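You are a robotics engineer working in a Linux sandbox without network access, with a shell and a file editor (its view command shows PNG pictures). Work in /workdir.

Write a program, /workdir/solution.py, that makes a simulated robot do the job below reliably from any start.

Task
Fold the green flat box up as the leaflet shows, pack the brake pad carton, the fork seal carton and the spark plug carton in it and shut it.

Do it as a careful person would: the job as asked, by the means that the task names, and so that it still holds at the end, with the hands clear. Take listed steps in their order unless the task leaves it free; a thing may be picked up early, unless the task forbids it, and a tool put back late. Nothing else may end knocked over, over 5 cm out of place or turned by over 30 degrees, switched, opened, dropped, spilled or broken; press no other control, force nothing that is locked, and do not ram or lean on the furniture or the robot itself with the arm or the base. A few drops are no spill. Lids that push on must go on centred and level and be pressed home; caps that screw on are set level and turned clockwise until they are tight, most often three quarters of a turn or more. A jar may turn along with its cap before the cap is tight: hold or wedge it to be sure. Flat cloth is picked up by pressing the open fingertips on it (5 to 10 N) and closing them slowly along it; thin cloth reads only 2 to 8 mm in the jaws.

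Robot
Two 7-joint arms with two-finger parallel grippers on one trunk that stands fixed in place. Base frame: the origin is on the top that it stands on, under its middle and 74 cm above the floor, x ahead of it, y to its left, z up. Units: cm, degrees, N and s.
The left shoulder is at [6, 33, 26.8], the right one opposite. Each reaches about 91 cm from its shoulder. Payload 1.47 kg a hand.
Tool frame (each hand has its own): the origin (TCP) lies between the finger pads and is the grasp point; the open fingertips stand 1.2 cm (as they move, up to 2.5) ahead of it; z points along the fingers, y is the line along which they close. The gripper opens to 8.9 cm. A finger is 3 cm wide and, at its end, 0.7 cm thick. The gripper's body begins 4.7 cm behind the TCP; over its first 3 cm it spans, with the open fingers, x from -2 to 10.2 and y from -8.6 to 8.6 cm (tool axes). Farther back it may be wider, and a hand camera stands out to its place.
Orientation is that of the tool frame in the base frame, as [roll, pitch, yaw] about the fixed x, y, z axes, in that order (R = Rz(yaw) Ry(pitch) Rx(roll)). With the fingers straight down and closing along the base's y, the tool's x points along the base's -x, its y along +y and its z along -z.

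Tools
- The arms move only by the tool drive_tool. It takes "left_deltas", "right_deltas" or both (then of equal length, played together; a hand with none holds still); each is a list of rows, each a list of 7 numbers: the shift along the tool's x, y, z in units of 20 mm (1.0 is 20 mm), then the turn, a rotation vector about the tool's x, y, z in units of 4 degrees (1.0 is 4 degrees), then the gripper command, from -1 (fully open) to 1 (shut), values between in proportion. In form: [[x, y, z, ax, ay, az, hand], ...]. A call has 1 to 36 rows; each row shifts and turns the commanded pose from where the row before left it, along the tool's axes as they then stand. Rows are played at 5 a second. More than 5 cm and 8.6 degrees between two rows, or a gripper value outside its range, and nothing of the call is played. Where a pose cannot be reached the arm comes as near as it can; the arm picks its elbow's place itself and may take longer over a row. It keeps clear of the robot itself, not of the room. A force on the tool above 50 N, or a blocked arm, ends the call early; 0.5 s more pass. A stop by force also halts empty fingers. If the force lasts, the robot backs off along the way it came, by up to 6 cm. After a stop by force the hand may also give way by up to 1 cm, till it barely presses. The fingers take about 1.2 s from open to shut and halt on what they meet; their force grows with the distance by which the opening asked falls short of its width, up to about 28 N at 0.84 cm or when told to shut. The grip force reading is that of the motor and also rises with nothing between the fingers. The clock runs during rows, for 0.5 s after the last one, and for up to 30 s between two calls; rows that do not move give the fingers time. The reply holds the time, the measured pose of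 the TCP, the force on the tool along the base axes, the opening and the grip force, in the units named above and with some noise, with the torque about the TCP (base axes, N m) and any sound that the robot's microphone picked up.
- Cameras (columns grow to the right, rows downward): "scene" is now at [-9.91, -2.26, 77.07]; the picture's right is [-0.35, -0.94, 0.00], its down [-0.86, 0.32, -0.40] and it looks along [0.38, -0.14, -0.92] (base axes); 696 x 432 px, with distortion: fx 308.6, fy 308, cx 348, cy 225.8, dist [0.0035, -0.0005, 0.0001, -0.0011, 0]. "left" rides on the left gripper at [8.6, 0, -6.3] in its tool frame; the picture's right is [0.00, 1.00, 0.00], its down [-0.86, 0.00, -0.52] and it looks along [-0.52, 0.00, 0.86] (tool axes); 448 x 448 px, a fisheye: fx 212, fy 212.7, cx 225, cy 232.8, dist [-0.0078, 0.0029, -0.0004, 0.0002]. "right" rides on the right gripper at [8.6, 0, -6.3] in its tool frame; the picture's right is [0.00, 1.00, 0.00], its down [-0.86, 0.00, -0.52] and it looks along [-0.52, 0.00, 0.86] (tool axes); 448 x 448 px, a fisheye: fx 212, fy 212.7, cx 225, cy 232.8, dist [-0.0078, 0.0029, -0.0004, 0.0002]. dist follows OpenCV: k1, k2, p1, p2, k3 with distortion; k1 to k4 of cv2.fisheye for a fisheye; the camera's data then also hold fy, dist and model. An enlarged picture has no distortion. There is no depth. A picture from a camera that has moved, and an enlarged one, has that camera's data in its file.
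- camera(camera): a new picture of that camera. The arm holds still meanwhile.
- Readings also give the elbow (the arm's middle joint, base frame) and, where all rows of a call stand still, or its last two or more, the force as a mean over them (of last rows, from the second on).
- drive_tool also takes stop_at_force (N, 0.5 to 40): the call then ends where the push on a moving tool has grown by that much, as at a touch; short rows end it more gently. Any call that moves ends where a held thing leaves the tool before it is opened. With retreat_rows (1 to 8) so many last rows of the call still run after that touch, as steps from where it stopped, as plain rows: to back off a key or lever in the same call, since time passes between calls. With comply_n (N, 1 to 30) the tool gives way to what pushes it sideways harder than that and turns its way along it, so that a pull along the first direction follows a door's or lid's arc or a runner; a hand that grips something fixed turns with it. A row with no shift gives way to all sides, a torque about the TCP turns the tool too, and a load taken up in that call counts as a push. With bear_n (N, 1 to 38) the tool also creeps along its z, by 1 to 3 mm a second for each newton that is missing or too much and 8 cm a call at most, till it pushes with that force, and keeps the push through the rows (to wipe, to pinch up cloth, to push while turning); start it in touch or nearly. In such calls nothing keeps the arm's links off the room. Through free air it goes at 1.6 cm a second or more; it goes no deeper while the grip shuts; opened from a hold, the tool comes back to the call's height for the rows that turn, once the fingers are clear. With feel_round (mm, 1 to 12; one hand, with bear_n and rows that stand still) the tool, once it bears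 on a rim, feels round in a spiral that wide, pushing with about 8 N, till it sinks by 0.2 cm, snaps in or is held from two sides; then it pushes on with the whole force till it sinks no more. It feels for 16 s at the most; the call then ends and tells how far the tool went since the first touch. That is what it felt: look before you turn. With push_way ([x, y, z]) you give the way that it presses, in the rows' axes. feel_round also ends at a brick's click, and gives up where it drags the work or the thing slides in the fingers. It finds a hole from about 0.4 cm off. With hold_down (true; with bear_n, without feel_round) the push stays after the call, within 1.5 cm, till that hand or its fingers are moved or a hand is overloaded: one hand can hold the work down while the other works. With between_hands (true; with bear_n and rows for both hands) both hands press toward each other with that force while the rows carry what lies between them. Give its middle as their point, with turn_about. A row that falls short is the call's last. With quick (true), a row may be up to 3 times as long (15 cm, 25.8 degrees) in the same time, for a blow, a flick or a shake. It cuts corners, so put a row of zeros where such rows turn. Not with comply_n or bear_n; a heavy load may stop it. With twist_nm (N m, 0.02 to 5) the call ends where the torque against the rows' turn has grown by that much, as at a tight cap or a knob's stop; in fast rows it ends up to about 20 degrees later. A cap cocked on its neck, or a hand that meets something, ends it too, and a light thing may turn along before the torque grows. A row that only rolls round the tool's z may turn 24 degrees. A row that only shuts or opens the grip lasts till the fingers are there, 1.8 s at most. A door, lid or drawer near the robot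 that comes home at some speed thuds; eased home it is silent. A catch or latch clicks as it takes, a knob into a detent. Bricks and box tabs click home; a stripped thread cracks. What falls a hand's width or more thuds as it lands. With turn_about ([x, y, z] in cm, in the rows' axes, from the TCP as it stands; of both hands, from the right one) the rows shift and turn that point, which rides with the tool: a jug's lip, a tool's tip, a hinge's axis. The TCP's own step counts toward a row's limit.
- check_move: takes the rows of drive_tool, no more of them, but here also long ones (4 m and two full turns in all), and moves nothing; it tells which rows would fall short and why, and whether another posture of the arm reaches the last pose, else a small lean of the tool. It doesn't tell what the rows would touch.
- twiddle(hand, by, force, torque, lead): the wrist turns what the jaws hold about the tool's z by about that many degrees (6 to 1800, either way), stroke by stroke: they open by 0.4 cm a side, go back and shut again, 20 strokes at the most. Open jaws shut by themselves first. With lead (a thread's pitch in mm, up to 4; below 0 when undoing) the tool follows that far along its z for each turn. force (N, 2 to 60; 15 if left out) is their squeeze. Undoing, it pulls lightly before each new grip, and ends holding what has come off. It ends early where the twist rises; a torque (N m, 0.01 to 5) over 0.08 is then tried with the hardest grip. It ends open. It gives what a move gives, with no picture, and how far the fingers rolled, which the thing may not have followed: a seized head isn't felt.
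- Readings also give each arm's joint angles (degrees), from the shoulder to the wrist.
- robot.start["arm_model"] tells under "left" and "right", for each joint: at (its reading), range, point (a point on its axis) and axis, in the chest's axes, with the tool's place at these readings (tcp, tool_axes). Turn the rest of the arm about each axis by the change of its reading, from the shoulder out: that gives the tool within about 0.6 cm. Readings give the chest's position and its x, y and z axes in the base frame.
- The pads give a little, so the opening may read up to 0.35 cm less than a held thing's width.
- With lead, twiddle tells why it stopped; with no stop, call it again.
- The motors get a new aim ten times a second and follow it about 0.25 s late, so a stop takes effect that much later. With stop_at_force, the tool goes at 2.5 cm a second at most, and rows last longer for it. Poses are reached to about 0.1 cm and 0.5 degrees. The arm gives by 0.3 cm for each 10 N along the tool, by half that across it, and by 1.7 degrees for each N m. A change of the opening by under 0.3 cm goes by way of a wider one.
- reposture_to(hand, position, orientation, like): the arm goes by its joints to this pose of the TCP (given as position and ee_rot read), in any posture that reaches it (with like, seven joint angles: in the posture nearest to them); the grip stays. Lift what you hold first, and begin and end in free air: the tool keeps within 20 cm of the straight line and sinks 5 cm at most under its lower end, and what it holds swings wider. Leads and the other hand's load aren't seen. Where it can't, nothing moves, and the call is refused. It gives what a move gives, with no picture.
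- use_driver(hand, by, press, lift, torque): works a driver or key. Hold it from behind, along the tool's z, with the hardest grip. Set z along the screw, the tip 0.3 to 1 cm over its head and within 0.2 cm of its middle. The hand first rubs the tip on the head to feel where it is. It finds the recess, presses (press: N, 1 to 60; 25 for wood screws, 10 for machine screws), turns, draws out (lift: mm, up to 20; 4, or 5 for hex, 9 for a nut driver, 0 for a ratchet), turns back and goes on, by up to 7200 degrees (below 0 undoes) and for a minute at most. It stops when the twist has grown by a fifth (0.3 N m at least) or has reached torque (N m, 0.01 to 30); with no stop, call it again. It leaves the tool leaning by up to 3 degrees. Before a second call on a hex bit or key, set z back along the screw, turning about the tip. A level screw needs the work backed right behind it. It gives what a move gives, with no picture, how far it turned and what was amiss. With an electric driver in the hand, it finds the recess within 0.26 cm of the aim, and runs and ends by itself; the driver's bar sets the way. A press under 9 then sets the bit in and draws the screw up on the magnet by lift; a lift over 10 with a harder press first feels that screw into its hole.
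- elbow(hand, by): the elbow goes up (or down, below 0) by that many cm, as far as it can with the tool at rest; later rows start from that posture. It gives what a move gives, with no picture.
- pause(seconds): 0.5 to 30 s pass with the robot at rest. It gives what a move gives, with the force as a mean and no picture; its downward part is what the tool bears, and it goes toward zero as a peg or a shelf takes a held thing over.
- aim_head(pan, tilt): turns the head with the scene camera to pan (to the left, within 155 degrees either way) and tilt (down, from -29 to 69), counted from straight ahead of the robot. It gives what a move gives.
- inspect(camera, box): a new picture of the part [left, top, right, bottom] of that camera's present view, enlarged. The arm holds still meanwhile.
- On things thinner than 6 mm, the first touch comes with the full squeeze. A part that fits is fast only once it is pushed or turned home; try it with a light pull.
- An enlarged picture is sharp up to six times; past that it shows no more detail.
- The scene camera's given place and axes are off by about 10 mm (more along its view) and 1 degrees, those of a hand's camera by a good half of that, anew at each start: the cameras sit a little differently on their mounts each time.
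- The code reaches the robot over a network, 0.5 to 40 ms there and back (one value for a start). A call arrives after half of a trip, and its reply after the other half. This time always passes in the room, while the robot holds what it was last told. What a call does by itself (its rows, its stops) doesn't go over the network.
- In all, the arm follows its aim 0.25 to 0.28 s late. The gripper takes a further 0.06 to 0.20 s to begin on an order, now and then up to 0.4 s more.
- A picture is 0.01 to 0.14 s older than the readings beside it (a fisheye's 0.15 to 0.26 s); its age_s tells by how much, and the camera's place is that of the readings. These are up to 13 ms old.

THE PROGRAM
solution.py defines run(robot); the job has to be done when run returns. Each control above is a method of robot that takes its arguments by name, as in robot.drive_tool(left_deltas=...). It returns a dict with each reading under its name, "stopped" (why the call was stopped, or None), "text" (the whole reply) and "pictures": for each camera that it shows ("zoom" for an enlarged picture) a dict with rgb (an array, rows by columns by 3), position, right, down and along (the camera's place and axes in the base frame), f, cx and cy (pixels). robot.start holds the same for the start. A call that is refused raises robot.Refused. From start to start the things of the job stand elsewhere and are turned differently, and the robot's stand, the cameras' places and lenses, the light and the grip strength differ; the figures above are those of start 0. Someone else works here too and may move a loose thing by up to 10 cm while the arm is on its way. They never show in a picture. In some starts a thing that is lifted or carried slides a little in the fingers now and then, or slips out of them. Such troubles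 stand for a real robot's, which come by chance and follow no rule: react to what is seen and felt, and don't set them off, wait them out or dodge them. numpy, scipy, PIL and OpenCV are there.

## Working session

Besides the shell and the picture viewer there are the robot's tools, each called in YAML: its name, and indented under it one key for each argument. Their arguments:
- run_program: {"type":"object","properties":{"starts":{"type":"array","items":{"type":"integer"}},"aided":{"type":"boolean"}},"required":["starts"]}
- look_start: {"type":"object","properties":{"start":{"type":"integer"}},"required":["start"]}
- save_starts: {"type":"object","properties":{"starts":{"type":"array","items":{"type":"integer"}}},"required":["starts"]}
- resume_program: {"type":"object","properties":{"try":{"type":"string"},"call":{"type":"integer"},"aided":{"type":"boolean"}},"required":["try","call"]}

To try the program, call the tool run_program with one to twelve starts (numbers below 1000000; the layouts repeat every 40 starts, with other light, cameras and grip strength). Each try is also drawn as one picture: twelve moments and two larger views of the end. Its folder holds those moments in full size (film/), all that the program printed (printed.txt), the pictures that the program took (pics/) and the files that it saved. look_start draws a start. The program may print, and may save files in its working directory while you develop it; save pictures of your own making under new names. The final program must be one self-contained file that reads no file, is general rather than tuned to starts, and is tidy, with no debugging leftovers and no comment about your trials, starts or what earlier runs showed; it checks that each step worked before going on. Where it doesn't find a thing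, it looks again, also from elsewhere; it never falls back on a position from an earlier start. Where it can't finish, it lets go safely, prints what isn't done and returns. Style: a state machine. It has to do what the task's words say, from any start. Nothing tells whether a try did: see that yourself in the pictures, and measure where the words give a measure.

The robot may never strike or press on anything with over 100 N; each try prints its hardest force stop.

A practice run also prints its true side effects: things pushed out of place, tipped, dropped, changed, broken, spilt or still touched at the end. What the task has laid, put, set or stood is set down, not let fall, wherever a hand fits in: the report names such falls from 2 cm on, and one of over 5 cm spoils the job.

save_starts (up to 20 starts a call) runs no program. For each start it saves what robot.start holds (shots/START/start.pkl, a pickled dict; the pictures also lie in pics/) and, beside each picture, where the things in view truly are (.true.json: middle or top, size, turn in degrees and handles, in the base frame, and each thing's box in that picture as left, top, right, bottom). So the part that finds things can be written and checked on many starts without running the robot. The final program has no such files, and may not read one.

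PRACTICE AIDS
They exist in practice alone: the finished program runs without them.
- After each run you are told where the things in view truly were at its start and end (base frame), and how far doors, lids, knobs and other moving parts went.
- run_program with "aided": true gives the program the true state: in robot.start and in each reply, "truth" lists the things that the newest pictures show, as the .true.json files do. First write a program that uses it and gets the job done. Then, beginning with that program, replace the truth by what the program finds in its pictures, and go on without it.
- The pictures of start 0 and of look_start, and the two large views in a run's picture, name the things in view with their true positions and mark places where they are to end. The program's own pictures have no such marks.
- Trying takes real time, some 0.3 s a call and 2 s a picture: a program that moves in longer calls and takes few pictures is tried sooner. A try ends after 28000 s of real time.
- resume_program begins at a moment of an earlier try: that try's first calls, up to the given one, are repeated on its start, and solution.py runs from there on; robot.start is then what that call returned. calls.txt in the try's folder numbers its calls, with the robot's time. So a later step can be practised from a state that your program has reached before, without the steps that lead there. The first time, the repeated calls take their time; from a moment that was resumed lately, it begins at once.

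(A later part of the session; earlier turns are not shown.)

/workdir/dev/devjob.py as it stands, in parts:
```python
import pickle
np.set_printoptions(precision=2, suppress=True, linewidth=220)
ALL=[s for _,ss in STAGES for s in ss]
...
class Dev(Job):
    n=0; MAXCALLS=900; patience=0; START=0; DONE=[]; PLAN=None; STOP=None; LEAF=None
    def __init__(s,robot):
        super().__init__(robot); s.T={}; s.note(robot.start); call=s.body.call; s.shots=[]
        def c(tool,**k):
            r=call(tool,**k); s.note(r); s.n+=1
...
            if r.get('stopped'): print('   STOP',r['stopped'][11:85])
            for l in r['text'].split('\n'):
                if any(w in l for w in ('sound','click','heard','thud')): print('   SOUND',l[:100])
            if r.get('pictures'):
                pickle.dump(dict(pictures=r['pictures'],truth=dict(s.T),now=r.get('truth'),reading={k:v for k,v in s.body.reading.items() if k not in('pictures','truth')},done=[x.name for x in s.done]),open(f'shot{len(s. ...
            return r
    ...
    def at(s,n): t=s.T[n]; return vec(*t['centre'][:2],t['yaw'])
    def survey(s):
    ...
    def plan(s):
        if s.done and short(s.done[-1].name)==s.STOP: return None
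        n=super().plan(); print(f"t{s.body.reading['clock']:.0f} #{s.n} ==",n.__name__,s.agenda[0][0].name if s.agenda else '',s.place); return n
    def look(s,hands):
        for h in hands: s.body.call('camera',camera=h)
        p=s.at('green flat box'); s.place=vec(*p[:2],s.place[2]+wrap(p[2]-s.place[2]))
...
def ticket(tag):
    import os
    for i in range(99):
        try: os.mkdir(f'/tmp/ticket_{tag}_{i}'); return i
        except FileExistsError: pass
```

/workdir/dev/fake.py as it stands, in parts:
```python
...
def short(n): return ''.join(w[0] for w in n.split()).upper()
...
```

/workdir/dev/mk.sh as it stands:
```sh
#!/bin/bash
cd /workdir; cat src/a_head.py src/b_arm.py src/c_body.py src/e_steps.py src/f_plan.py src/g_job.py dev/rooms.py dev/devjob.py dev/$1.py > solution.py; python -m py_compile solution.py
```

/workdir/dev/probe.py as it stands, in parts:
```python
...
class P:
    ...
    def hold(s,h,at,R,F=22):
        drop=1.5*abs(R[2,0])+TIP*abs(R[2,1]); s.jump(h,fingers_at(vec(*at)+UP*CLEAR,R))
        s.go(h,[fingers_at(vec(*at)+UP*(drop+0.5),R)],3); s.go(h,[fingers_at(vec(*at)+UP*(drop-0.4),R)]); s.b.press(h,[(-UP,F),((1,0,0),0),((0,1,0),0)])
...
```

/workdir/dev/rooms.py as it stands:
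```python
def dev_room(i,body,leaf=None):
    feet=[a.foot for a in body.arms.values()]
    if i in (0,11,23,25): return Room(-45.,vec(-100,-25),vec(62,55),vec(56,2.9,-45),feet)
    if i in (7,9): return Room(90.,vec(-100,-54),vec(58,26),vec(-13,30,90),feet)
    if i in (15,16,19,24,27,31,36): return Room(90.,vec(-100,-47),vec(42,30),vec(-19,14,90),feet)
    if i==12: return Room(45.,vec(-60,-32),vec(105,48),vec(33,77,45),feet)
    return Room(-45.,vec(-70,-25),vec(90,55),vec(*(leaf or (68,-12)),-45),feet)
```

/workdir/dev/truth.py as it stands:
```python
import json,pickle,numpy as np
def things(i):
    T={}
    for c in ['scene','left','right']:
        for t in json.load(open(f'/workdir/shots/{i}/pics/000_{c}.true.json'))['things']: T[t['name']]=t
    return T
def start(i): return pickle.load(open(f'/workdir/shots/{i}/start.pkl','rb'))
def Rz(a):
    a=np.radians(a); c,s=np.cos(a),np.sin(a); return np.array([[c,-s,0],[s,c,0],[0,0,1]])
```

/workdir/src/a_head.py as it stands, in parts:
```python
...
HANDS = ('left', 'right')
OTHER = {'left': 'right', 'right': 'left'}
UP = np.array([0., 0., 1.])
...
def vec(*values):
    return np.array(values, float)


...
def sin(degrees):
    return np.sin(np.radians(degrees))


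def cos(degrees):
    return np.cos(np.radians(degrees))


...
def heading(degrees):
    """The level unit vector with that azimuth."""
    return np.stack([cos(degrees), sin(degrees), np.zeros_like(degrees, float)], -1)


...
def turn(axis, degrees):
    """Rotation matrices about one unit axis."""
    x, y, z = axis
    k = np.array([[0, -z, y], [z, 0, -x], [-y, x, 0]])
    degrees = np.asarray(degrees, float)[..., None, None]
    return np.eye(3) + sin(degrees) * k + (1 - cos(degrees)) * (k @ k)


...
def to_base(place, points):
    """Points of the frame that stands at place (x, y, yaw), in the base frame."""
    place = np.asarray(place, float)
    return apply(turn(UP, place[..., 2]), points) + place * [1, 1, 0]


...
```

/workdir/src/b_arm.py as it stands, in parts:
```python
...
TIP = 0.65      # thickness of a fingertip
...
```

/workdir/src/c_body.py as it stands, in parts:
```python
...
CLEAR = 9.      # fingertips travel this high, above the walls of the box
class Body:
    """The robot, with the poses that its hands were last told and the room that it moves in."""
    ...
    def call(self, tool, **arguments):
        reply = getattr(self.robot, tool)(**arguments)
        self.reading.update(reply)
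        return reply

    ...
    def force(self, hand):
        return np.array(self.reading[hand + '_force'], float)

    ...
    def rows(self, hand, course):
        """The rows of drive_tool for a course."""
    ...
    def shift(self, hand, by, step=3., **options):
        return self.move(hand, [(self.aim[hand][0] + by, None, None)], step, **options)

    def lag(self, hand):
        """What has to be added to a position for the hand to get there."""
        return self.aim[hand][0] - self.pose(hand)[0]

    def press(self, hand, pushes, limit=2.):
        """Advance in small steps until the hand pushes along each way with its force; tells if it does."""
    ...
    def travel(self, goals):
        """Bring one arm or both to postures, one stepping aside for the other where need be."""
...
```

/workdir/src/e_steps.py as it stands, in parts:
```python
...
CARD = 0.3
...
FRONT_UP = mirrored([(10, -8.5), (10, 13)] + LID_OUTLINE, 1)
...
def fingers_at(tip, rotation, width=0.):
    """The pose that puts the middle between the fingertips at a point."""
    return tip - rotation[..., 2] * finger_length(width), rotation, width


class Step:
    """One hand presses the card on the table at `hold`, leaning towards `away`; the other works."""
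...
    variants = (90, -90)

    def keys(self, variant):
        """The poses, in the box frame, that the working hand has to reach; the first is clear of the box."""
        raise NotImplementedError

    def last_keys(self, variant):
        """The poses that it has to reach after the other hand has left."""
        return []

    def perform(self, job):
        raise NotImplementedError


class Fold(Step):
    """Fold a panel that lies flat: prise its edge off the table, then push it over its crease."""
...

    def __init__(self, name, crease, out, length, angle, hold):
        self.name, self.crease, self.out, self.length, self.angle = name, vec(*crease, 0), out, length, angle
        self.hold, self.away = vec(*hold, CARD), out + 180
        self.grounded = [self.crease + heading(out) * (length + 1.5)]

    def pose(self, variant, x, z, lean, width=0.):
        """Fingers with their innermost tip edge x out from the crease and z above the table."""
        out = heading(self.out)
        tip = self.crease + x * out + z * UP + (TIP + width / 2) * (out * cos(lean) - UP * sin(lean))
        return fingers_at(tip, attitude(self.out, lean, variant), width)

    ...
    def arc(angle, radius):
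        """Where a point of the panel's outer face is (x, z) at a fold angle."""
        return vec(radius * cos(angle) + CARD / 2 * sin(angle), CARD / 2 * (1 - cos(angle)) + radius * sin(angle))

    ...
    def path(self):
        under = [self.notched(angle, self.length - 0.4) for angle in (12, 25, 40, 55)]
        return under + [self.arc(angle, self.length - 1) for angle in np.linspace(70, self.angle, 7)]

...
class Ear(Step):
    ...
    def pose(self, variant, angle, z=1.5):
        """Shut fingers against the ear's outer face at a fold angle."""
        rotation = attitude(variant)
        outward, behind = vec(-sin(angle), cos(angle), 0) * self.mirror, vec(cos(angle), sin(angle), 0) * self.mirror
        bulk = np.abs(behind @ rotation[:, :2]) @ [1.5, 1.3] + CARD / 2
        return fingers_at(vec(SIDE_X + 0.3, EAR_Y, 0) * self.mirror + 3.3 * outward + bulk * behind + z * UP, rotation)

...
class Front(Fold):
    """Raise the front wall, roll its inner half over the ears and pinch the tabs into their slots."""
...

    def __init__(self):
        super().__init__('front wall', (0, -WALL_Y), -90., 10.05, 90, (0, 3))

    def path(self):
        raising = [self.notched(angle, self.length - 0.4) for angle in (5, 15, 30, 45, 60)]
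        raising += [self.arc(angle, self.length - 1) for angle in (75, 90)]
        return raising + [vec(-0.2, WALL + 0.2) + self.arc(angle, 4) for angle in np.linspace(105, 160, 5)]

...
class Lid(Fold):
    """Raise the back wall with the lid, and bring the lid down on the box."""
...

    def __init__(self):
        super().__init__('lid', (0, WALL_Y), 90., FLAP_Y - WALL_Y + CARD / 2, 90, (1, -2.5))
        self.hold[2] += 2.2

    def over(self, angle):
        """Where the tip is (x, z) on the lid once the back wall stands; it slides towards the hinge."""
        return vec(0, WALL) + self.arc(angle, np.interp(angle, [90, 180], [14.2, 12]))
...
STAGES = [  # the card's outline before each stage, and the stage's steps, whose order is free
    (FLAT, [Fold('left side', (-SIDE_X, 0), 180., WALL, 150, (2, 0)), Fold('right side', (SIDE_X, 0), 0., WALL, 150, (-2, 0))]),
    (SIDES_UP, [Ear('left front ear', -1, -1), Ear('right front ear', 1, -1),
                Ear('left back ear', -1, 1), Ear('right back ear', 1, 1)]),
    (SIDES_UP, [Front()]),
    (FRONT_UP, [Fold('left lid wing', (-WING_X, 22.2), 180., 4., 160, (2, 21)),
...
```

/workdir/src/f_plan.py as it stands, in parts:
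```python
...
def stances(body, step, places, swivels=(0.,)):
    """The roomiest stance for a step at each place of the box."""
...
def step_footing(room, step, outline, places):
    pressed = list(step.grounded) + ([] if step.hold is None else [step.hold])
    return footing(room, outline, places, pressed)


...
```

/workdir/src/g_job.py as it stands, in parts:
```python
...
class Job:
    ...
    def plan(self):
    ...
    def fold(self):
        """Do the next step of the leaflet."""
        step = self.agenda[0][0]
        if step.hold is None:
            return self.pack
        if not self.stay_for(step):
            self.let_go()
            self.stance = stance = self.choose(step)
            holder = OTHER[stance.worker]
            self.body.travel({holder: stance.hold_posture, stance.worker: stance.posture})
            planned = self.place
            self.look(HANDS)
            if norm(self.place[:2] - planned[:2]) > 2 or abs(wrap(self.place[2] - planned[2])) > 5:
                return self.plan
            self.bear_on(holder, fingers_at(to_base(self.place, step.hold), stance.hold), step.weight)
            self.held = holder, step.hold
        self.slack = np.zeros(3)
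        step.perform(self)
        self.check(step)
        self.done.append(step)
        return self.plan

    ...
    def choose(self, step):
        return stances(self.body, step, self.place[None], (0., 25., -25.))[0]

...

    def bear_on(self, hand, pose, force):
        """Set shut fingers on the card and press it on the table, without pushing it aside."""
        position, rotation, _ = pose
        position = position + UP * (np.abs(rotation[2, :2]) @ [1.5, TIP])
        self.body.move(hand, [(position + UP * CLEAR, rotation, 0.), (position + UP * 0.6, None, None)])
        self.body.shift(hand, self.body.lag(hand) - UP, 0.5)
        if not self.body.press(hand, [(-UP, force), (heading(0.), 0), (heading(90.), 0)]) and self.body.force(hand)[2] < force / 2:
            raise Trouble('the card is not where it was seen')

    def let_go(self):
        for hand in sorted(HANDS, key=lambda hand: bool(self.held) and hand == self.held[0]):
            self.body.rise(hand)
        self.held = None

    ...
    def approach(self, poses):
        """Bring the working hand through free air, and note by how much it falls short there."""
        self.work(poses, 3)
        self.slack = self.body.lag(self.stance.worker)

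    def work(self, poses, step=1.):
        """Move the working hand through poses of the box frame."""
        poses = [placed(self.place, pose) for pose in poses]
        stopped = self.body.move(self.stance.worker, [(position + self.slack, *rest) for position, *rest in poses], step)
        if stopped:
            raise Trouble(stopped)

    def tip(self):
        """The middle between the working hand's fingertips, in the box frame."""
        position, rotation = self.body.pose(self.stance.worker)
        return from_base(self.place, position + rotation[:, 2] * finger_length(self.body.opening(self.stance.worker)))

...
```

run_program:
  starts: [8,11]
  aided: true

```text
start 8: the program crashed; ended at 1618 s after 901 calls; force stops 1, the hardest at 50 N; side effects: none; picture: runs/042_start8/film.png
truly, at the start (base frame, cm): green flat box middle [45.3, -57.2, 0.2], turned -42.0 degrees; brake pad carton middle [38.1, -23.2, 1.1], turned 88.0 degrees; green flat box inside top [45.4, -57.1, 0.3], turned -42.0 degrees; fork seal carton middle [49.4, -25.4, 1.0], turned -25.0 degrees; spark plug carton middle [31.3, -40.5, 1.2], turned 74.0 degrees; green flat box inner wall middle [34.6, -69.1, 0.2], turned to 0.0 degrees (shut 90.0, open 0.0); green flat box left front ear middle [29.2, -57.1, 0.2], turned to -0.0 degrees (shut 90.0, open 0.0); green flat box wall top middle [36.4, -67.1, 0.2], turned to -0.0 degrees (shut 90.0, open 0.0); green flat box front wall middle [38.2, -65.1, 0.2], turned to -0.0 degrees (shut 90.0, open 0.0); box leaflet middle [75.3, -17.6, 13.3], turned -45.0 degrees; green flat box left lid wing middle [51.1, -34.3, 0.2], turned to 0.0 degrees (shut 90.0, open 0.0); green flat box left side middle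 [36.3, -49.1, 0.2], turned to 0.0 degrees (shut 90.0, open 0.0); green flat box right front ear middle [47.0, -73.3, 0.2], turned to -0.0 degrees (shut 90.0, open 0.0); green flat box left back ear middle [43.4, -41.3, 0.2], turned to 0.0 degrees (shut 90.0, open 0.0); green flat box lid flap middle [65.6, -34.8, 0.2], turned to 0.0 degrees (shut 90.0, open 0.0)
truly, at the end (base frame, cm): green flat box middle [36.2, -42.9, 0.2], turned -82.0 degrees; brake pad carton middle [36.2, 15.8, 1.1], turned 88.0 degrees; green flat box inside top [36.4, -42.9, 0.3], turned -82.0 degrees; fork seal carton middle [48.3, 3.8, 1.0], turned -25.0 degrees; spark plug carton middle [21.0, 4.0, 1.2], turned 74.0 degrees; green flat box left back ear middle [45.0, -29.6, 0.3], turned to 0.2 degrees (shut 90.0, open 0.0); green flat box left lid wing middle [55.5, -29.1, 0.2], turned to 0.0 degrees (shut 90.0, open 0.0); green flat box left side middle [34.6, -31.0, 0.3], turned to 2.9 degrees (shut 90.0, open 0.0); green flat box back wall middle [46.7, -41.5, 0.2], turned to -0.0 degrees (shut 90.0, open 0.0); green flat box lid middle [56.6, -40.1, 0.2], turned to 0.0 degrees (shut 90.0, open 0.0); green flat box left front ear middle [23.9, -32.4, 0.3], turned to 0.2 degrees (shut 90.0, open 0.0); box leaflet middle [75.3, -17.6, 13.3], turned -45.0 degrees; green flat box lid flap middle [66.2, -38.8, 0.2], turned to 0.0 degrees (shut 90.0, open 0.0); green flat box right back ear middle [45.3, -49.2, 3.0], turned to 82.9 degrees (shut 90.0, open 0.0); green flat box front wall middle [25.7, -44.3, 0.2], turned to 0.0 degrees (shut 90.0, open 0.0); green flat box right side middle [37.6, -52.9, 2.5], turned to 79.8 degrees (shut 90.0, open 0.0)
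truly, parts that move: green flat box inner wall turns from 90 (shut) to 0 (open) degrees: 0 at the start, 0 to 0 on the way, -0 at the end; green flat box left front ear turns from 90 (shut) to 0 (open) degrees: -0 at the start, -0 to 0.3 on the way, 0.2 at the end; green flat box wall top turns from 90 (shut) to 0 (open) degrees: -0 at the start, -0 to -0 on the way, -0 at the end; green flat box front wall turns from 90 (shut) to 0 (open) degrees: -0 at the start, -0 to 0.2 on the way, 0 at the end; green flat box left lid wing turns from 90 (shut) to 0 (open) degrees: 0 at the start, 0 to 0.1 on the way, 0 at the end; green flat box left side turns from 90 (shut) to 0 (open) degrees: 0 at the start, 0 to 14.3 on the way, 2.9 at the end; green flat box right front ear turns from 90 (shut) to 0 (open) degrees: -0 at the start, -19.7 to 140.8 on the way, 81.3 at the end; green flat box left back ear turns from 90 (shut) to 0 (open) degrees: 0 at the start, 0 to 0.2 on the way, 0.2 at the end
.9 -82. ]
t1014 #587 == slide left front ear [ 36.2 -42.9 -82. ]
t1027 #594 == slide left front ear [ 36.2 -42.9 -82. ]
t1040 #601 == slide left front ear [ 36.2 -42.9 -82. ]
t1054 #608 == slide left front ear [ 36.2 -42.9 -82. ]
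t1067 #615 == slide left front ear [ 36.2 -42.9 -82. ]
t1080 #622 == slide left front ear [ 36.2 -42.9 -82. ]
t1094 #629 == slide left front ear [ 36.2 -42.9 -82. ]
t1107 #636 == slide left front ear [ 36.2 -42.9 -82. ]
t1120 #643 == slide left front ear [ 36.2 -42.9 -82. ]
t1134 #650 == slide left front ear [ 36.2 -42.9 -82. ]
t1147 #657 == slide left front ear [ 36.2 -42.9 -82. ]
t1160 #664 == slide left front ear [ 36.2 -42.9 -82. ]
t1173 #671 == slide left front ear [ 36.2 -42.9 -82. ]
t1186 #678 == slide left front ear [ 36.2 -42.9 -82. ]
t1199 #685 == slide left front ear [ 36.2 -42.9 -82. ]
t1213 #692 == slide left front ear [ 36.2 -42.9 -82. ]
t1226 #699 == slide left front ear [ 36.2 -42.9 -82. ]
t1239 #706 == slide left front ear [ 36.2 -42.9 -82. ]
t1252 #713 == slide left front ear [ 36.2 -42.9 -82. ]
t1266 #720 == slide left front ear [ 36.2 -42.9 -82. ]
t1279 #727 == slide left front ear [ 36.2 -42.9 -82. ]
t1294 #734 == slide left front ear [ 36.2 -42.9 -82. ]
t1308 #741 == slide left front ear [ 36.2 -42.9 -82. ]
t1321 #748 == slide left front ear [ 36.2 -42.9 -82. ]
t1334 #755 == slide left front ear [ 36.2 -42.9 -82. ]
t1348 #762 == slide left front ear [ 36.2 -42.9 -82. ]
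t1360 #769 == slide left front ear [ 36.2 -42.9 -82. ]
t1374 #776 == slide left front ear [ 36.2 -42.9 -82. ]
t1388 #783 == slide left front ear [ 36.2 -42.9 -82. ]
t1401 #790 == slide left front ear [ 36.2 -42.9 -82. ]
t1415 #797 == slide left front ear [ 36.2 -42.9 -82. ]
t1429 #804 == slide left front ear [ 36.2 -42.9 -82. ]
t1442 #811 == slide left front ear [ 36.2 -42.9 -82. ]
t1455 #818 == slide left front ear [ 36.2 -42.9 -82. ]
t1469 #825 == slide left front ear [ 36.2 -42.9 -82. ]
t1482 #832 == slide left front ear [ 36.2 -42.9 -82. ]
t1496 #839 == slide left front ear [ 36.2 -42.9 -82. ]
t1509 #846 == slide left front ear [ 36.2 -42.9 -82. ]
t1523 #853 == slide left front ear [ 36.2 -42.9 -82. ]
t1536 #860 == slide left front ear [ 36.2 -42.9 -82. ]
t1550 #867 == slide left front ear [ 36.2 -42.9 -82. ]
t1564 #874 == slide left front ear [ 36.2 -42.9 -82. ]
t1577 #881 == slide left front ear [ 36.2 -42.9 -82. ]
t1591 #888 == slide left front ear [ 36.2 -42.9 -82. ]
t1604 #895 == slide left front ear [ 36.2 -42.9 -82. ]
too many calls

start 11: the program ran to its end; ended at 54 s after 28 calls; force stops 0; side effects: order seal is still touched; picture: runs/042_start11/film.png
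truly, at the start (base frame, cm): green flat box middle [32.0, -32.4, 0.2], turned -69.0 degrees; brake pad carton middle [21.6, -6.3, 1.1], turned -16.0 degrees; green flat box inside top [32.1, -32.4, 0.3], turned -69.0 degrees; fork seal carton middle [9.3, -11.4, 1.0], turned -138.0 degrees; spark plug carton middle [20.8, 11.3, 1.2], turned 39.0 degrees; box leaflet middle [56.0, 2.9, 13.3], turned -45.0 degrees; green flat box left lid wing middle [47.5, -14.6, 0.2], turned to 0.0 degrees (shut 90.0, open 0.0); green flat box right side middle [36.3, -43.7, 0.2], turned to 0.0 degrees (shut 90.0, open 0.0); green flat box right back ear middle [46.1, -39.9, 0.2], turned to 0.0 degrees (shut 90.0, open 0.0); green flat box left back ear middle [37.4, -17.4, 0.2], turned to 0.0 degrees (shut 90.0, open 0.0); green flat box back wall middle [41.8, -28.6, 0.2], turned to -0.0 degrees (shut 90.0, open 0.0); green flat box right front ear middle [26.3, -47.6, 0.2], turned to -0.0 degrees (shut 90.0, open 0.0); green flat box right lid wing middle [55.5, -35.2, 0.2], turned to 0.0 degrees (shut 90.0, open 0.0); green flat box front wall middle [22.1, -36.3, 0.2], turned to -0.0 degrees (shut 90.0, open 0.0); green flat box lid middle [51.2, -25.0, 0.2], turned to 0.0 degrees (shut 90.0, open 0.0); green flat box lid flap middle [60.2, -21.6, 0.2], turned to 0.0 degrees (shut 90.0, open 0.0)
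truly, at the end (base frame, cm): green flat box middle [32.0, -32.4, 0.2], turned -69.0 degrees; brake pad carton middle [21.6, -6.3, 1.1], turned -16.0 degrees; green flat box inside top [32.1, -32.4, 0.3], turned -69.0 degrees; fork seal carton middle [34.3, -40.6, 34.7], turned 144.0 degrees; spark plug carton middle [20.8, 11.3, 1.2], turned 39.0 degrees; green flat box right side middle [36.3, -43.7, 0.2], turned to 0.0 degrees (shut 90.0, open 0.0); green flat box right front ear middle [26.3, -47.6, 0.2], turned to -0.0 degrees (shut 90.0, open 0.0); green flat box right back ear middle [46.1, -39.9, 0.2], turned to 0.0 degrees (shut 90.0, open 0.0); green flat box front wall middle [22.1, -36.3, 0.2], turned to -0.0 degrees (shut 90.0, open 0.0); green flat box back wall middle [41.8, -28.6, 0.2], turned to -0.0 degrees (shut 90.0, open 0.0); green flat box wall top middle [19.5, -37.2, 0.2], turned to -0.0 degrees (shut 90.0, open 0.0); green flat box inner wall middle [17.0, -38.2, 0.2], turned to -0.0 degrees (shut 90.0, open 0.0); green flat box left side middle [27.6, -21.2, 0.2], turned to 0.0 degrees (shut 90.0, open 0.0); box leaflet middle [56.0, 2.9, 13.3], turned -45.0 degrees; green flat box right lid wing middle [55.5, -35.2, 0.2], turned to 0.0 degrees (shut 90.0, open 0.0); green flat box left front ear middle [17.6, -25.1, 0.2], turned to -0.0 degrees (shut 90.0, open 0.0)
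truly, parts that move: green flat box left lid wing turns from 90 (shut) to 0 (open) degrees: 0 at the start, 0 to 0 on the way, 0 at the end; green flat box right side turns from 90 (shut) to 0 (open) degrees: 0 at the start, 0 to 0 on the way, 0 at the end; green flat box right back ear turns from 90 (shut) to 0 (open) degrees: 0 at the start, 0 to 0 on the way, 0 at the end; green flat box left back ear turns from 90 (shut) to 0 (open) degrees: 0 at the start, 0 to 0 on the way, 0 at the end; green flat box back wall turns from 90 (shut) to 0 (open) degrees: -0 at the start, -0 to -0 on the way, -0 at the end; green flat box right front ear turns from 90 (shut) to 0 (open) degrees: -0 at the start, -0 to -0 on the way, -0 at the end; green flat box right lid wing turns from 90 (shut) to 0 (open) degrees: 0 at the start, 0 to 0 on the way, 0 at the end; green flat box front wall turns from 90 (shut) to 0 (open) degrees: -0 at the start, -0 to -0 on the way, -0 at the end
t0 #0 == clear_way left side [ 32.  -32.4 -69. ]
   weight [ 1.   0.2 -0.8]
clear_way: the arms find no free way
t21 #10 == clear_way left side [ 32.  -32.4 -69. ]
   weight [-0.9  0.1 -0.3]
clear_way: the arms find no free way
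t38 #19 == clear_way left side [ 32.  -32.4 -69. ]
   weight [-0.1  0.1 -0.7]
clear_way: the arms find no free way
not done: left side
not done: right side
not done: left front ear
not done: right front ear
not done: left back ear
not done: right back ear
not done: front wall
not done: left lid wing
not done: right lid wing
not done: lid flap
not done: cartons
not done: lid
```

```bash
cd /workdir; head -75 runs/042_start8/printed.txt | cut -c1-190
```

```text
t0 #0 == clear_way right side [ 45.3 -57.2 -42. ]
   weight [ 0.2 -0.1  0. ]
t26 #14 == clear_way right side [ 45.3 -57.2 -42. ]
   weight [-0.2  0.  -0.5]
t46 #27 == clear_way right side [ 45.3 -57.2 -42. ]
   weight [ 0.4 -0.6 -0.8]
t71 #41 == slide right side [ 45.3 -57.2 -42. ]
t84 #51 == slide right side [ 38.7 -45.2 -43. ]
t94 #62 == fold right side [ 36.8 -42.9 -43. ]
  edge     t112 r tip[15.32  0.   -0.01] F[ 2.  -0.7  2.8] H[-1.  0. 15.] w0.0 | [36.8, -43.0, 0.2] -43 t0 
  bitten   t119 r tip[14.9  -0.05  0.01] F[11.3  0.5  3.9] H[-4.  1. 16.] w0.0 | [36.7, -42.9, 0.2] -43 t0 
  lift 11  t120 r tip[14.81 -0.12  0.54] F[10.5  0.6  0.3] H[-7.  1. 16.] w0.0 | [36.5, -42.8, 0.2] -43 t0 RS=7
  lift 22  t120 r tip[14.6  -0.14  1.37] F[11.4  0.7 -1.7] H[-6.  0. 16.] w0.0 | [36.5, -42.8, 0.2] -43 t0 RS=17
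  lift 33  t122 r tip[14.19 -0.16  2.31] F[11.2 -0.   0.5] H[-6.  1. 16.] w0.0 | [36.5, -42.7, 0.2] -43 t0 RS=29
  let go   t124 r tip[16.76 -0.08  3.04] F[ 0.3  0.3 -0.1] H[-7.  0. 16.] w0.0 | [36.5, -42.8, 0.2] -43 t0 RS=10
  lifted   t129 r tip[ 7.62 -0.12  2.34] F[ 4.5 -0.4  6.7] H[-5.  1. 17.] w0.0 | [36.5, -42.8, 0.2] -43 t0 RBE=-2 RFE=-2 RS=136
  held     t134 r tip[ 7.32 -0.1   2.02] F[ 7.6 -0.1  8.1] H[-6.  1. 16.] w0.0 | [36.5, -42.8, 0.2] -43 t0 RBE=-20 RFE=-20 RS=143
  left     t136 r tip[12.73  0.03  8.59] F[-0.  -0.1 -0.2] H[-5.  0. 16.] w0.0 | [36.5, -42.8, 0.2] -43 t0 RBE=-6 RFE=-6 RS=82
t136 #97 == slide left side [ 36.65 -42.76 -43.  ]
t149 #105 == fold left side [ 35.9 -42.1 -82. ]
  edge     t166 l tip[-15.19   0.25  -0.02] F[-5.7 -1.6 10. ] H[-1. -1. 17.] w0.01 | [35.9, -42.2, 0.2] -82 t0 RBE=-6 RFE=-6 RS=82
  bitten   t171 l tip[-14.69   0.26  -0.03] F[-11.6  -0.6   4. ] H[ 2. -1. 14.] w0.01 | [36.0, -42.4, 0.2] -82 t0 RBE=-6 RFE=-6 RS=82
  lift 11  t172 l tip[-15.04   0.25   0.49] F[-8.1  1.  -0.6] H[ 2. -1. 15.] w0.01 | [36.0, -42.4, 0.2] -82 t0 LS=6 RBE=-6 RFE=-6 RS=82
  lift 22  t177 l tip[-13.67   0.12   1.77] F[-1.   0.1  0.1] H[ 4.  0. 14.] w0.01 | [36.0, -42.7, 0.2] -82 t0 RBE=-6 RFE=-6 RS=82
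  let go   t179 l tip[-16.75   0.19   1.96] F[-0.6  0.2  0.1] H[ 4. -0. 15.] w0.01 | [36.0, -42.7, 0.2] -82 t0 RBE=-6 RFE=-6 RS=82
fold: the left side did not come off the table
t182 #135 == fold left side [ 35.96 -42.51 -82.  ]
  edge     t196 l tip[-15.11   0.07  -0.02] F[-2.1  0.5  2.9] H[-0. -1. 16.] w0.01 | [36.0, -42.5, 0.2] -82 t0 RBE=-6 RFE=-6 RS=82
  bitten   t199 l tip[-14.88   0.11  -0.02] F[-9.5 -0.4  4.1] H[ 2. -1. 15.] w0.01 | [36.0, -42.6, 0.2] -82 t0 RBE=-6 RFE=-6 RS=82
  lift 11  t200 l tip[-15.04   0.09   0.61] F[-5.5  2.8 -1.2] H[ 2. -1. 15.] w0.01 | [36.0, -42.6, 0.2] -82 t0 LS=8 RBE=-6 RFE=-6 RS=82
  lift 22  t203 l tip[-14.65   0.13   1.16] F[-11.    0.4  -0.9] H[ 5. -1. 13.] w0.01 | [36.1, -42.9, 0.2] -82 t0 LS=14 RBE=-6 RFE=-6 RS=82
   STOP row 2 (right hand): the force on the tool passed its limit at 50 N (the re
  lift 33  t204 l tip[-14.49   0.12   1.54] F[-0.4 -0.6  0.9] H[ 1. -1.  2.] w0.01 | [36.1, -43.1, 0.2] -82 t0 LS=3 RBE=-6 RFE=-6 RS=82
  let go   t206 l tip[-16.57  -0.06   3.37] F[-0.6 -0.4 -0.2] H[-0. -1.  4.] w0.01 | [36.1, -43.0, 0.2] -82 t0 LS=3 RBE=-6 RFE=-6 RS=82
  lifted   t212 l tip[-7.06  0.17  2.22] F[-0.5  0.1  0.9] H[-0. -2.  3.] w0.01 | [36.1, -43.0, 0.2] -82 t0 LS=3 RBE=-6 RFE=-6 RS=82
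  held     t217 l tip[-7.09  0.16  1.92] F[-0.5 -0.6  0.3] H[-1.  0.  1.] w0.01 | [36.1, -43.0, 0.2] -82 t0 LS=3 RBE=-6 RFE=-6 RS=82
  left     t219 l tip[-13.06   0.23   8.96] F[-0.9  0.9 -0.1] H[-1.  0.  4.] w0.01 | [36.1, -43.0, 0.2] -82 t0 LS=3 RBE=-6 RFE=-6 RS=82
t219 #168 == fold right front ear [ 36.03 -42.71 -82.  ]
  held     t241 r tip[ 6.57 -6.1   1.56] F[ 0.3 -0.6  0.9] H[ 1. -0. 10.] w0.02 | [36.2, -43.1, 0.2] -82 t0 LS=3 RBE=-6 RFE=141 RS=80
  left     t243 r tip[  7.93 -11.28   9.24] F[0.4 0.8 0.1] H[1. 1. 9.] w0.02 | [36.2, -43.1, 0.2] -82 t0 LS=3 RBE=-6 RFE=81 RS=80
t243 #183 == fold right back ear [ 36.1 -43.  -82. ]
  held     t268 r tip[6.59 6.07 1.33] F[0.2 0.6 0.1] H[-0. -1. 10.] w0.02 | [36.3, -43.1, 0.2] -82 t0 LS=3 RBE=143 RFE=81 RS=80
  left     t270 r tip[ 7.75 11.14  8.77] F[0.3 0.5 0.7] H[-0.  0. 10.] w0.02 | [36.3, -43.1, 0.2] -82 t0 LS=3 RBE=83 RFE=81 RS=80
t270 #200 == slide left front ear [ 36.2 -43.  -82. ]
t288 #209 == slide left front ear [ 36.2 -42.9 -82. ]
t301 #216 == slide left front ear [ 36.2 -42.9 -82. ]
t314 #223 == slide left front ear [ 36.2 -42.9 -82. ]
t328 #230 == slide left front ear [ 36.2 -42.9 -82. ]
t341 #237 == slide left front ear [ 36.2 -42.9 -82. ]
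t355 #244 == slide left front ear [ 36.2 -42.9 -82. ]
t368 #251 == slide left front ear [ 36.2 -42.9 -82. ]
t382 #258 == slide left front ear [ 36.2 -42.9 -82. ]
t395 #265 == slide left front ear [ 36.2 -42.9 -82. ]
t409 #272 == slide left front ear [ 36.2 -42.9 -82. ]
t422 #279 == slide left front ear [ 36.2 -42.9 -82. ]
t435 #286 == slide left front ear [ 36.2 -42.9 -82. ]
t449 #293 == slide left front ear [ 36.2 -42.9 -82. ]
t462 #300 == slide left front ear [ 36.2 -42.9 -82. ]
t476 #307 == slide left front ear [ 36.2 -42.9 -82. ]
t490 #314 == slide left front ear [ 36.2 -42.9 -82. ]
t503 #321 == slide left front ear [ 36.2 -42.9 -82. ]
t516 #328 == slide left front ear [ 36.2 -42.9 -82. ]
t530 #335 == slide left front ear [ 36.2 -42.9 -82. ]
t544 #342 == slide left front ear [ 36.2 -42.9 -82. ]
t557 #349 == slide left front ear [ 36.2 -42.9 -82. ]
t571 #356 == slide left front ear [ 36.2 -42.9 -82. ]
t584 #363 == slide left front ear [ 36.2 -42.9 -82. ]
t598 #370 == slide left front ear [ 36.2 -42.9 -82. ]
t611 #377 == slide left front ear [ 36.2 -42.9 -82. ]
t624 #384 == slide left front ear [ 36.2 -42.9 -82. ]
t638 #391 == slide left front ear [ 36.2 -42.9 -82. ]
t652 #398 == slide left front ear [ 36.2 -42.9 -82. ]
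t665 #405 == slide left front ear [ 36.2 -42.9 -82. ]
t679 #412 == slide left front ear [ 36.2 -42.9 -82. ]
t692 #419 == slide left front ear [ 36.2 -42.9 -82. ]
```

```bash
cd /workdir; grep -ln "bear_n" runs/*/solution.py; for d in $(grep -ln "bear_n" runs/*/solution.py | tail -3); do echo "== $d"; grep -n "bear_n" $d | cut -c1-220; head -24 $(dirname $d)/printed.txt | cut -c1-170; done
```

```text
runs/006_start8/solution.py
runs/007_start8/solution.py
runs/008_start8/solution.py
runs/009_start8/solution.py
runs/010_start8/solution.py
runs/011_start8/solution.py
runs/012_start8/solution.py
runs/013_start31/solution.py
runs/014_start31/solution.py
runs/015_start31/solution.py
runs/016_start31/solution.py
runs/017_start31/solution.py
runs/018_start31/solution.py
runs/019_start31/solution.py
runs/020_start31/solution.py
runs/021_start31/solution.py
runs/022_start31/solution.py
runs/023_start31/solution.py
runs/024_start31/solution.py
runs/025_start31/solution.py
runs/026_start11/solution.py
runs/027_start11/solution.py
runs/028_start11/solution.py
runs/029_start11/solution.py
runs/030_start11/solution.py
runs/031_start11/solution.py
runs/032_start31/solution.py
== runs/030_start11/solution.py
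43:        if r['stopped'] or kw.get('bear_n') or kw.get('comply_n'): s.sync(h)
under F[2.1 0.2 1.9] [14.85  0.2 ] 17.6  yaw -69.0 tilt 0 RS=9 
up F[ 9.5 -2.  -0.2] [14.12  1.76] 17.4  yaw -69.0 tilt 0 RS=30 
a 60 F[11.5 -4.9  7.7] [12.8   3.18] 18.0  yaw -69.0 tilt 0 RS=54 
     back F[ 0.4  1.5 -0.7] [15.56  1.63] 17.7  yaw -69.0 tilt 0 RS=26 
a 90 F[ 7.2 -2.1 11.3] [10.95  3.83] 18.7  yaw -69.0 tilt 0 RS=80 
     back F[ 0.7 -0.5  0. ] [15.55  1.62] 16.9  yaw -69.0 tilt 0 RS=34 
a 105 F[ 2.8 -2.9 13.1] [9.93 3.81] 17.2  yaw -69.0 tilt 0 RS=95 
     back F[-0.4  1.   0.7] [15.63  1.51] 17.2  yaw -69.0 tilt 0 RS=37 
a 120 F[ 3.4 -0.1  3. ] [8.91 3.03] 16.8  yaw -69.0 tilt 0 RS=113 
     back F[ 0.4  0.2 -0.2] [15.59  1.56] 16.9  yaw -69.0 tilt 0 RS=59 
a 135 F[ 3.1 -0.5  2.2] [8.02 2.43] 17.3  yaw -69.0 tilt 0 RS=132 
     back F[ 0.4 -0.4 -0.5] [15.53  1.56] 17.3  yaw -69.0 tilt 0 RS=70 
a 150 F[ 4.3 -1.1  8.8] [7.64 2.06] 17.6  yaw -69.0 tilt 0 RBE=-12 RFE=-12 RS=140 
     back F[ 1.  -0.9  0. ] [15.54  1.58] 16.1  yaw -69.0 tilt 0 RBE=-1 RFE=-1 RS=77 
a 165 F[ 6.6 -3.6 21. ] [7.51 1.61] 16.5  yaw -69.0 tilt 0 RBE=-32 RFE=-32 RS=148 
     back F[ 0.   0.6 -0.9] [15.53  1.51] 15.6  yaw -69.0 tilt 0 RBE=-15 RFE=-15 RS=83 
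   20s F[0.7 0.2 0.4] [15.44  1.51] 16.3  yaw -69.0 tilt 0 RBE=-15 RFE=-15 RS=83 
a 165 F[ 5.2 -5.3 16.5] [7.36 1.44] 16.1  yaw -69.0 tilt 0 RBE=-54 RFE=-54 RS=154 
   10s F[ 4.1 -3.5 13.2] [7.26 1.23] 16.1  yaw -69.0 tilt 0 RBE=-71 RFE=-71 RS=158 
     back F[ 0.6 -0.1  0.4] [15.58  1.43] 15.9  yaw -69.0 tilt 0 RBE=-40 RFE=-40 RS=95 
   20s F[ 0.5  0.2 -1.4] [15.49  1.43] 16.3  yaw -69.0 tilt 0 RBE=-40 RFE=-40 RS=95 
== runs/031_start11/solution.py
43:        if r['stopped'] or kw.get('bear_n') or kw.get('comply_n'): s.sync(h)
under F[ 2.1 -0.1  1.9] [14.86  0.19] 17.9  yaw -69.0 tilt 0 RS=10 
up F[ 9.8 -1.1  0. ] [14.16  1.8 ] 17.6  yaw -69.0 tilt 0 RS=31 
a F[2.7 1.1 2.2] [8.3  2.75] 18.2  yaw -69.0 tilt 0 RS=125 
     back F[ 0.4  1.5 -0.7] [15.52  1.65] 17.8  yaw -69.0 tilt 0 RS=66 
a F[ 4.1 -1.5  0.7] [8.32 2.74] 18.8  yaw -69.0 tilt 0 RS=124 
     back F[-0.4 -0.2 -0.6] [15.48  1.56] 18.1  yaw -69.0 tilt 0 RS=69 
a F[ 4.3 -0.8  1.2] [8.36 2.75] 17.1  yaw -69.0 tilt 0 RS=123 
     back F[ 0.1  0.1 -0.7] [15.59  1.63] 16.9  yaw -69.0 tilt 0 RS=71 
a F[ 4.2 -1.6  1.1] [8.33 2.7 ] 16.6  yaw -69.0 tilt 0 RS=124 
     back F[ 0.  -0.2 -0.4] [15.6   1.62] 18.4  yaw -69.0 tilt 0 RS=72 
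a F[ 3.7 -0.4  1.4] [8.28 2.7 ] 17.4  yaw -69.0 tilt 0 RS=125 
  held 10 F[4.3 0.1 1.8] [8.27 2.7 ] 16.4  yaw -69.0 tilt 0 RS=125 
     back F[-0.4 -0.7  0.1] [15.6   1.66] 16.5  yaw -69.0 tilt 0 RS=74 
a F[2.6 0.2 1.6] [8.32 2.73] 16.5  yaw -69.0 tilt 0 RS=124 
  held 30 F[ 2.2 -0.2  2.4] [8.32 2.73] 16.9  yaw -69.0 tilt 0 RS=124 
     back F[-0.2  0.5  0.7] [15.59  1.67] 16.4  yaw -69.0 tilt 0 RS=74 
a F[3.9 0.1 1.3] [8.36 2.65] 15.6  yaw -69.0 tilt 0 RS=124 
  held 30 F[ 3.7 -0.6  1.2] [8.33 2.65] 16.7  yaw -69.0 tilt 0 RS=124 
     back F[ 0.1 -0.3 -0.2] [15.7   1.62] 17.5  yaw -69.0 tilt 0 RS=74 
a F[ 3.7 -1.7  1. ] [8.44 2.66] 16.0  yaw -69.0 tilt 0 RS=123 
     back F[ 0.1 -0.1 -0.5] [15.67  1.6 ] 16.7  yaw -69.0 tilt 0 RS=74 
   20s F[0.  0.4 0.1] [15.68  1.6 ] 16.1  yaw -69.0 tilt 0 RS=74 
   20s F[-0.2  1.1 -0.7] [15.68  1.6 ] 16.5  yaw -69.0 tilt 0 RS=74 
   20s F[-0.1 -1.1 -0.2] [15.68  1.6 ] 15.6  yaw -69.0 tilt 0 RS=74 
== runs/032_start31/solution.py
43:        if r['stopped'] or kw.get('bear_n') or kw.get('comply_n'): s.sync(h)
back [ 1. -0.  0.] [35.2, 28.4, -0.5, 112.9, -0.1, 38.6, -57.3]
0.12 [-16.5   -0.12] [ 0.96 -1.03  1.1 ]
0.3 [-16.55  -0.36] [-0.33 -0.89 -1.  ]
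0.5 [-16.53  -0.44] [-0.13 -0.8  -0.3 ]
   slide [-21.94 -16.54  -0.71] [-1.23 -3.76  6.8 ]
0.7 [-16.54  -0.7 ] [ 0.3  -0.01  0.1 ]
0.9 [-17.15  -0.86] [-0.03 -0.8  -0.8 ]
1.2 [-17.17  -1.2 ] [ 0.29 -0.41 -1.2 ]
1.6 [-17.18  -1.69] [ 0.5  -0.02 -0.1 ]
2 [-17.17  -2.05] [-1.02 -0.46 -0.2 ]
2.5 [-17.21  -2.43] [-0.05 -1.5   0.6 ]
3 [-17.17  -3.11] [-0.01 -0.3   1.4 ]
   slide [-22.04 -17.18  -3.49] [ 0.01 -5.4   3.  ]
3.5 [-17.19  -3.48] [-0.31 -0.39 -1.  ]
4 [-17.18  -4.01] [-0.33 -0.79 -0.3 ]
5 [-18.15  -4.99] [-0.78  0.63 -0.6 ]
6 [-19.59  -5.74] [-0.6  -0.08  2.1 ]
x [-0. -1.  0.] [46.4, 29.1, -12.4, 112.8, 9.8, 38.9, 25.9]
0.12 [-17.35  -0.11] [ 0.8  -0.13 -0.1 ]
0.3 [-17.37  -0.32] [-0.84 -1.27 -0.6 ]
0.7 [-17.37  -0.66] [ 0.11  0.3  -0.6 ]
1.5 [-17.37  -1.47] [ 0.77 -0.83  0.  ]
3 [-17.36  -3.11] [-0.71 -0.38 -0.7 ]
   slide [-22.18 -17.36  -3.53] [ 0.31 -5.31  3.1 ]
```

```bash
cd /workdir; export OMP_NUM_THREADS=1 OPENBLAS_NUM_THREADS=1; cat > /tmp/t2.py <<'EOF'
import sys; sys.path.insert(0,'/workdir/dev')
from fake import *
class R: pass
for i in (0,11,23,25,15,16,19,24,27,31,36,7,9):
    r=R(); r.start=truth.start(i); T=truth.things(i); b=Body(r); b.room=dev_room(i,b)
    pl=vec(*T['green flat box']['centre'][:2],T['green flat box']['yaw']); o=f'{i} {pl}'
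    for ol,ss in STAGES:
        for s in ss:
            if isinstance(s,Fold):
                st=stances(b,s,pl[None],(0.,25.,-25.))[0]; f=step_footing(b.room,s,FRONT_UP*0.5,pl[None])[0]
                if min(st.room,f)>0: o+=f' {short(s.name)}:{st.worker[0]}{min(st.room,f):.1f}'
    print(o)
EOF
python /tmp/t2.py
```

```text
0 [ 26. -28. -58.] LS:l2.4 RS:r3.7 LLW:l5.8 RLW:r4.7
11 [ 32. -32. -69.] LS:l3.7 RS:r1.9 LLW:l3.5 L:r0.1
23 [ 29. -33. -34.] RS:r1.9 LLW:l4.4 RLW:r6.0
25 [ 30. -31. -70.] LS:l3.7 RS:r3.7 LLW:l4.0 L:r0.4
15 [32. 23. 68.] LS:r3.7 RS:l3.7
16 [32. 18. 62.] LS:r3.7 RS:l3.7
19 [ 28.  25. 102.]
24 [24. 20. 87.] FW:l2.6
27 [24. 24. 66.]
31 [30. 19. 92.] LS:r2.7 RS:l0.9
36 [32. 26. 71.] LS:r3.7 RS:l1.3
7 [ 30.  40. 124.] LS:r2.3 RS:l1.9 FW:l1.4
9 [26. 42. 58.] RS:l2.2
```

```bash
cd /workdir; python - <<'EOF'
p='src/g_job.py'; s=open(p).read()
s=s.replace('''    def bear_on(self, hand, pose, force):
        """Set shut fingers on the card and press it on the table, without pushing it aside."""''','''    def bear_on(self, hand, pose, force, brace=np.zeros(2)):
        """Set shut fingers on the card and press it on the table, pushing aside with no more than the brace."""''')
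s=s.replace("[(-UP, force), (heading(0.), 0), (heading(90.), 0)]","[(-UP, force), (heading(0.), brace[0]), (heading(90.), brace[1])]")
s=s.replace("stance.hold), step.weight)\n            self.held","stance.hold), step.weight,\n                         -step.brace * heading(self.place[2] + step.away))\n            self.held")
open(p,'w').write(s)
p='src/e_steps.py'; s=open(p).read()
s=s.replace("name, hold, away, weight, grounded = '', None, 0., 15., ()","name, hold, away, weight, brace, grounded = '', None, 0., 15., 0., ()")
s=s.replace("lean, grip, prise = 18., 11., [11, 22, 33]","lean, grip, brace, prise = 18., 11., 5., [11, 22, 33]")
s=s.replace("grip, prise = 8., [8, 16, 24, 31]","grip, brace, prise = 8., 4., [8, 16, 24, 31]").replace("grip, prise, weight = 5., [5, 11, 18, 25], 13.","grip, brace, prise, weight = 5., 1., [5, 11, 18, 25], 13.")
open(p,'w').write(s)
p='dev/devjob.py'; s=open(p).read()
s=s.replace("if s.n>s.MAXCALLS: raise SystemExit('too many calls')","if s.n>s.MAXCALLS or time.time()-T0>s.MAXTIME: raise SystemExit('too many calls')")
s=s.replace("import pickle","import pickle,time\nT0=time.time()").replace("MAXCALLS=900;","MAXCALLS=900; MAXTIME=2000; rep=[];")
s=s.replace("        n=super().plan();","        n=super().plan(); s.rep=s.rep+[(n.__name__,len(s.done))]\n        if s.rep.count(s.rep[-1])>4: raise SystemExit('loop')\n       ")
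open(p,'w').write(s)
EOF
cat > dev/b1.py <<'EOF'
def start_bite(self,job):
    body, hand, variant = job.body, job.stance.worker, job.stance.variant
    inward, sideways = -heading(self.out + job.place[2]), heading(self.out + job.place[2] + 90)
    job.approach([self.pose(variant, self.length + 1.2, z, 0) for z in (CLEAR, 0.7)])
    job.work([self.pose(variant, self.length + 1.2, -0.25, 0)])
    body.press(hand, [(-UP, 3)])
    body.shift(hand, 1.2 * inward, 0.5)
    return body,hand,variant,inward,sideways
def bite_a(self,job):
    body,hand,variant,inward,sideways=start_bite(self,job)
    body.press(hand, [(-UP, 3), (inward, self.grip*0.7)]); job.log('edge')
    p0=body.aim[hand][0]; R=body.aim[hand][1]; l0=body.lag(hand)
    pts=[self.arc(a,self.length)-self.arc(0,self.length) for a in np.r_[0,0,0,np.linspace(0,self.prise[-1],12),[self.prise[-1]]*3]]
    r=body.call('drive_tool',**{hand+'_deltas':body.rows(hand,[(p0+z*UP-x*inward,R,0.) for x,z in pts])},bear_n=self.grip,push_way=(inward@R).tolist())
    job.log('beared'); print('   ',r['text'].split('\n')[-1][:200], body.lag(hand), l0)
    body.aim[hand]=body.pose(hand); body.shift(hand,-1.5*inward); job.log('let go')
def bite_b(self,job):
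    body,hand,variant,inward,sideways=start_bite(self,job)
    body.press(hand, [(-UP, 3), (inward, self.grip)]); job.log('edge')
    an=np.linspace(0,self.prise[-1],6)
    for last, angle in zip(an,an[1:]):
        x, z = self.arc(angle, self.length) - self.arc(last, self.length)
        radial = inward * cos(last) - UP * sin(last)
        more=np.clip((self.grip+body.force(hand)@radial)/20,-0.1,0.3)
        body.shift(hand, z * UP - (x-more) * inward, 0.6); job.log(f'{angle:.0f}')
    body.shift(hand,-2.5*inward); job.log('let go')
class B(Dev):
    def log(s,tag):
        h=s.stance.worker; R=turn(UP,-s.place[2]-s.step.out); s.place=s.at('green flat box'); t=s.tip()-s.step.crease
        print(f"  {tag:6s} t{s.body.reading['clock']:.0f} x{t@heading(s.step.out)-TIP-s.step.length:.2f} z{t[2]:.2f} F{(R@s.body.force(h)).round(0)} H{(R@s.body.force(OTHER[h])).round(0)}",s.place[:2],s.T['green flat box '+s.step.name].get('now'))
def run(robot):
    j=B(robot); B.MAXTIME=500; B.START=0; B.PLAN=[1]; j.survey(); lay=0 if j.place[0]<28 else 25
    m=ticket(f'b1_{lay}')%2; print('method','ab'[m])
    for n in ('LS','RS','LLW','RLW') if lay==0 else ('LS','RS','LLW','L'):
        j.step=step=next(x for x in ALL if short(x.name)==n)
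        if n=='L': step.hold[2]=CARD
        j.let_go(); j.stance=st=j.choose(step); holder=OTHER[st.worker]
        j.body.travel({holder:st.hold_posture,st.worker:st.posture}); j.look(HANDS)
        j.bear_on(holder,fingers_at(to_base(j.place,step.hold),st.hold),step.weight,-step.brace*heading(j.place[2]+step.away)); j.held=holder,step.hold
        print(n,st.worker,'hold z-parts',st.hold[2]); j.slack=np.zeros(3); (bite_a,bite_b)[m](step,j)
    j.let_go()
EOF
dev/mk.sh b1
```

```text
(no output)
```

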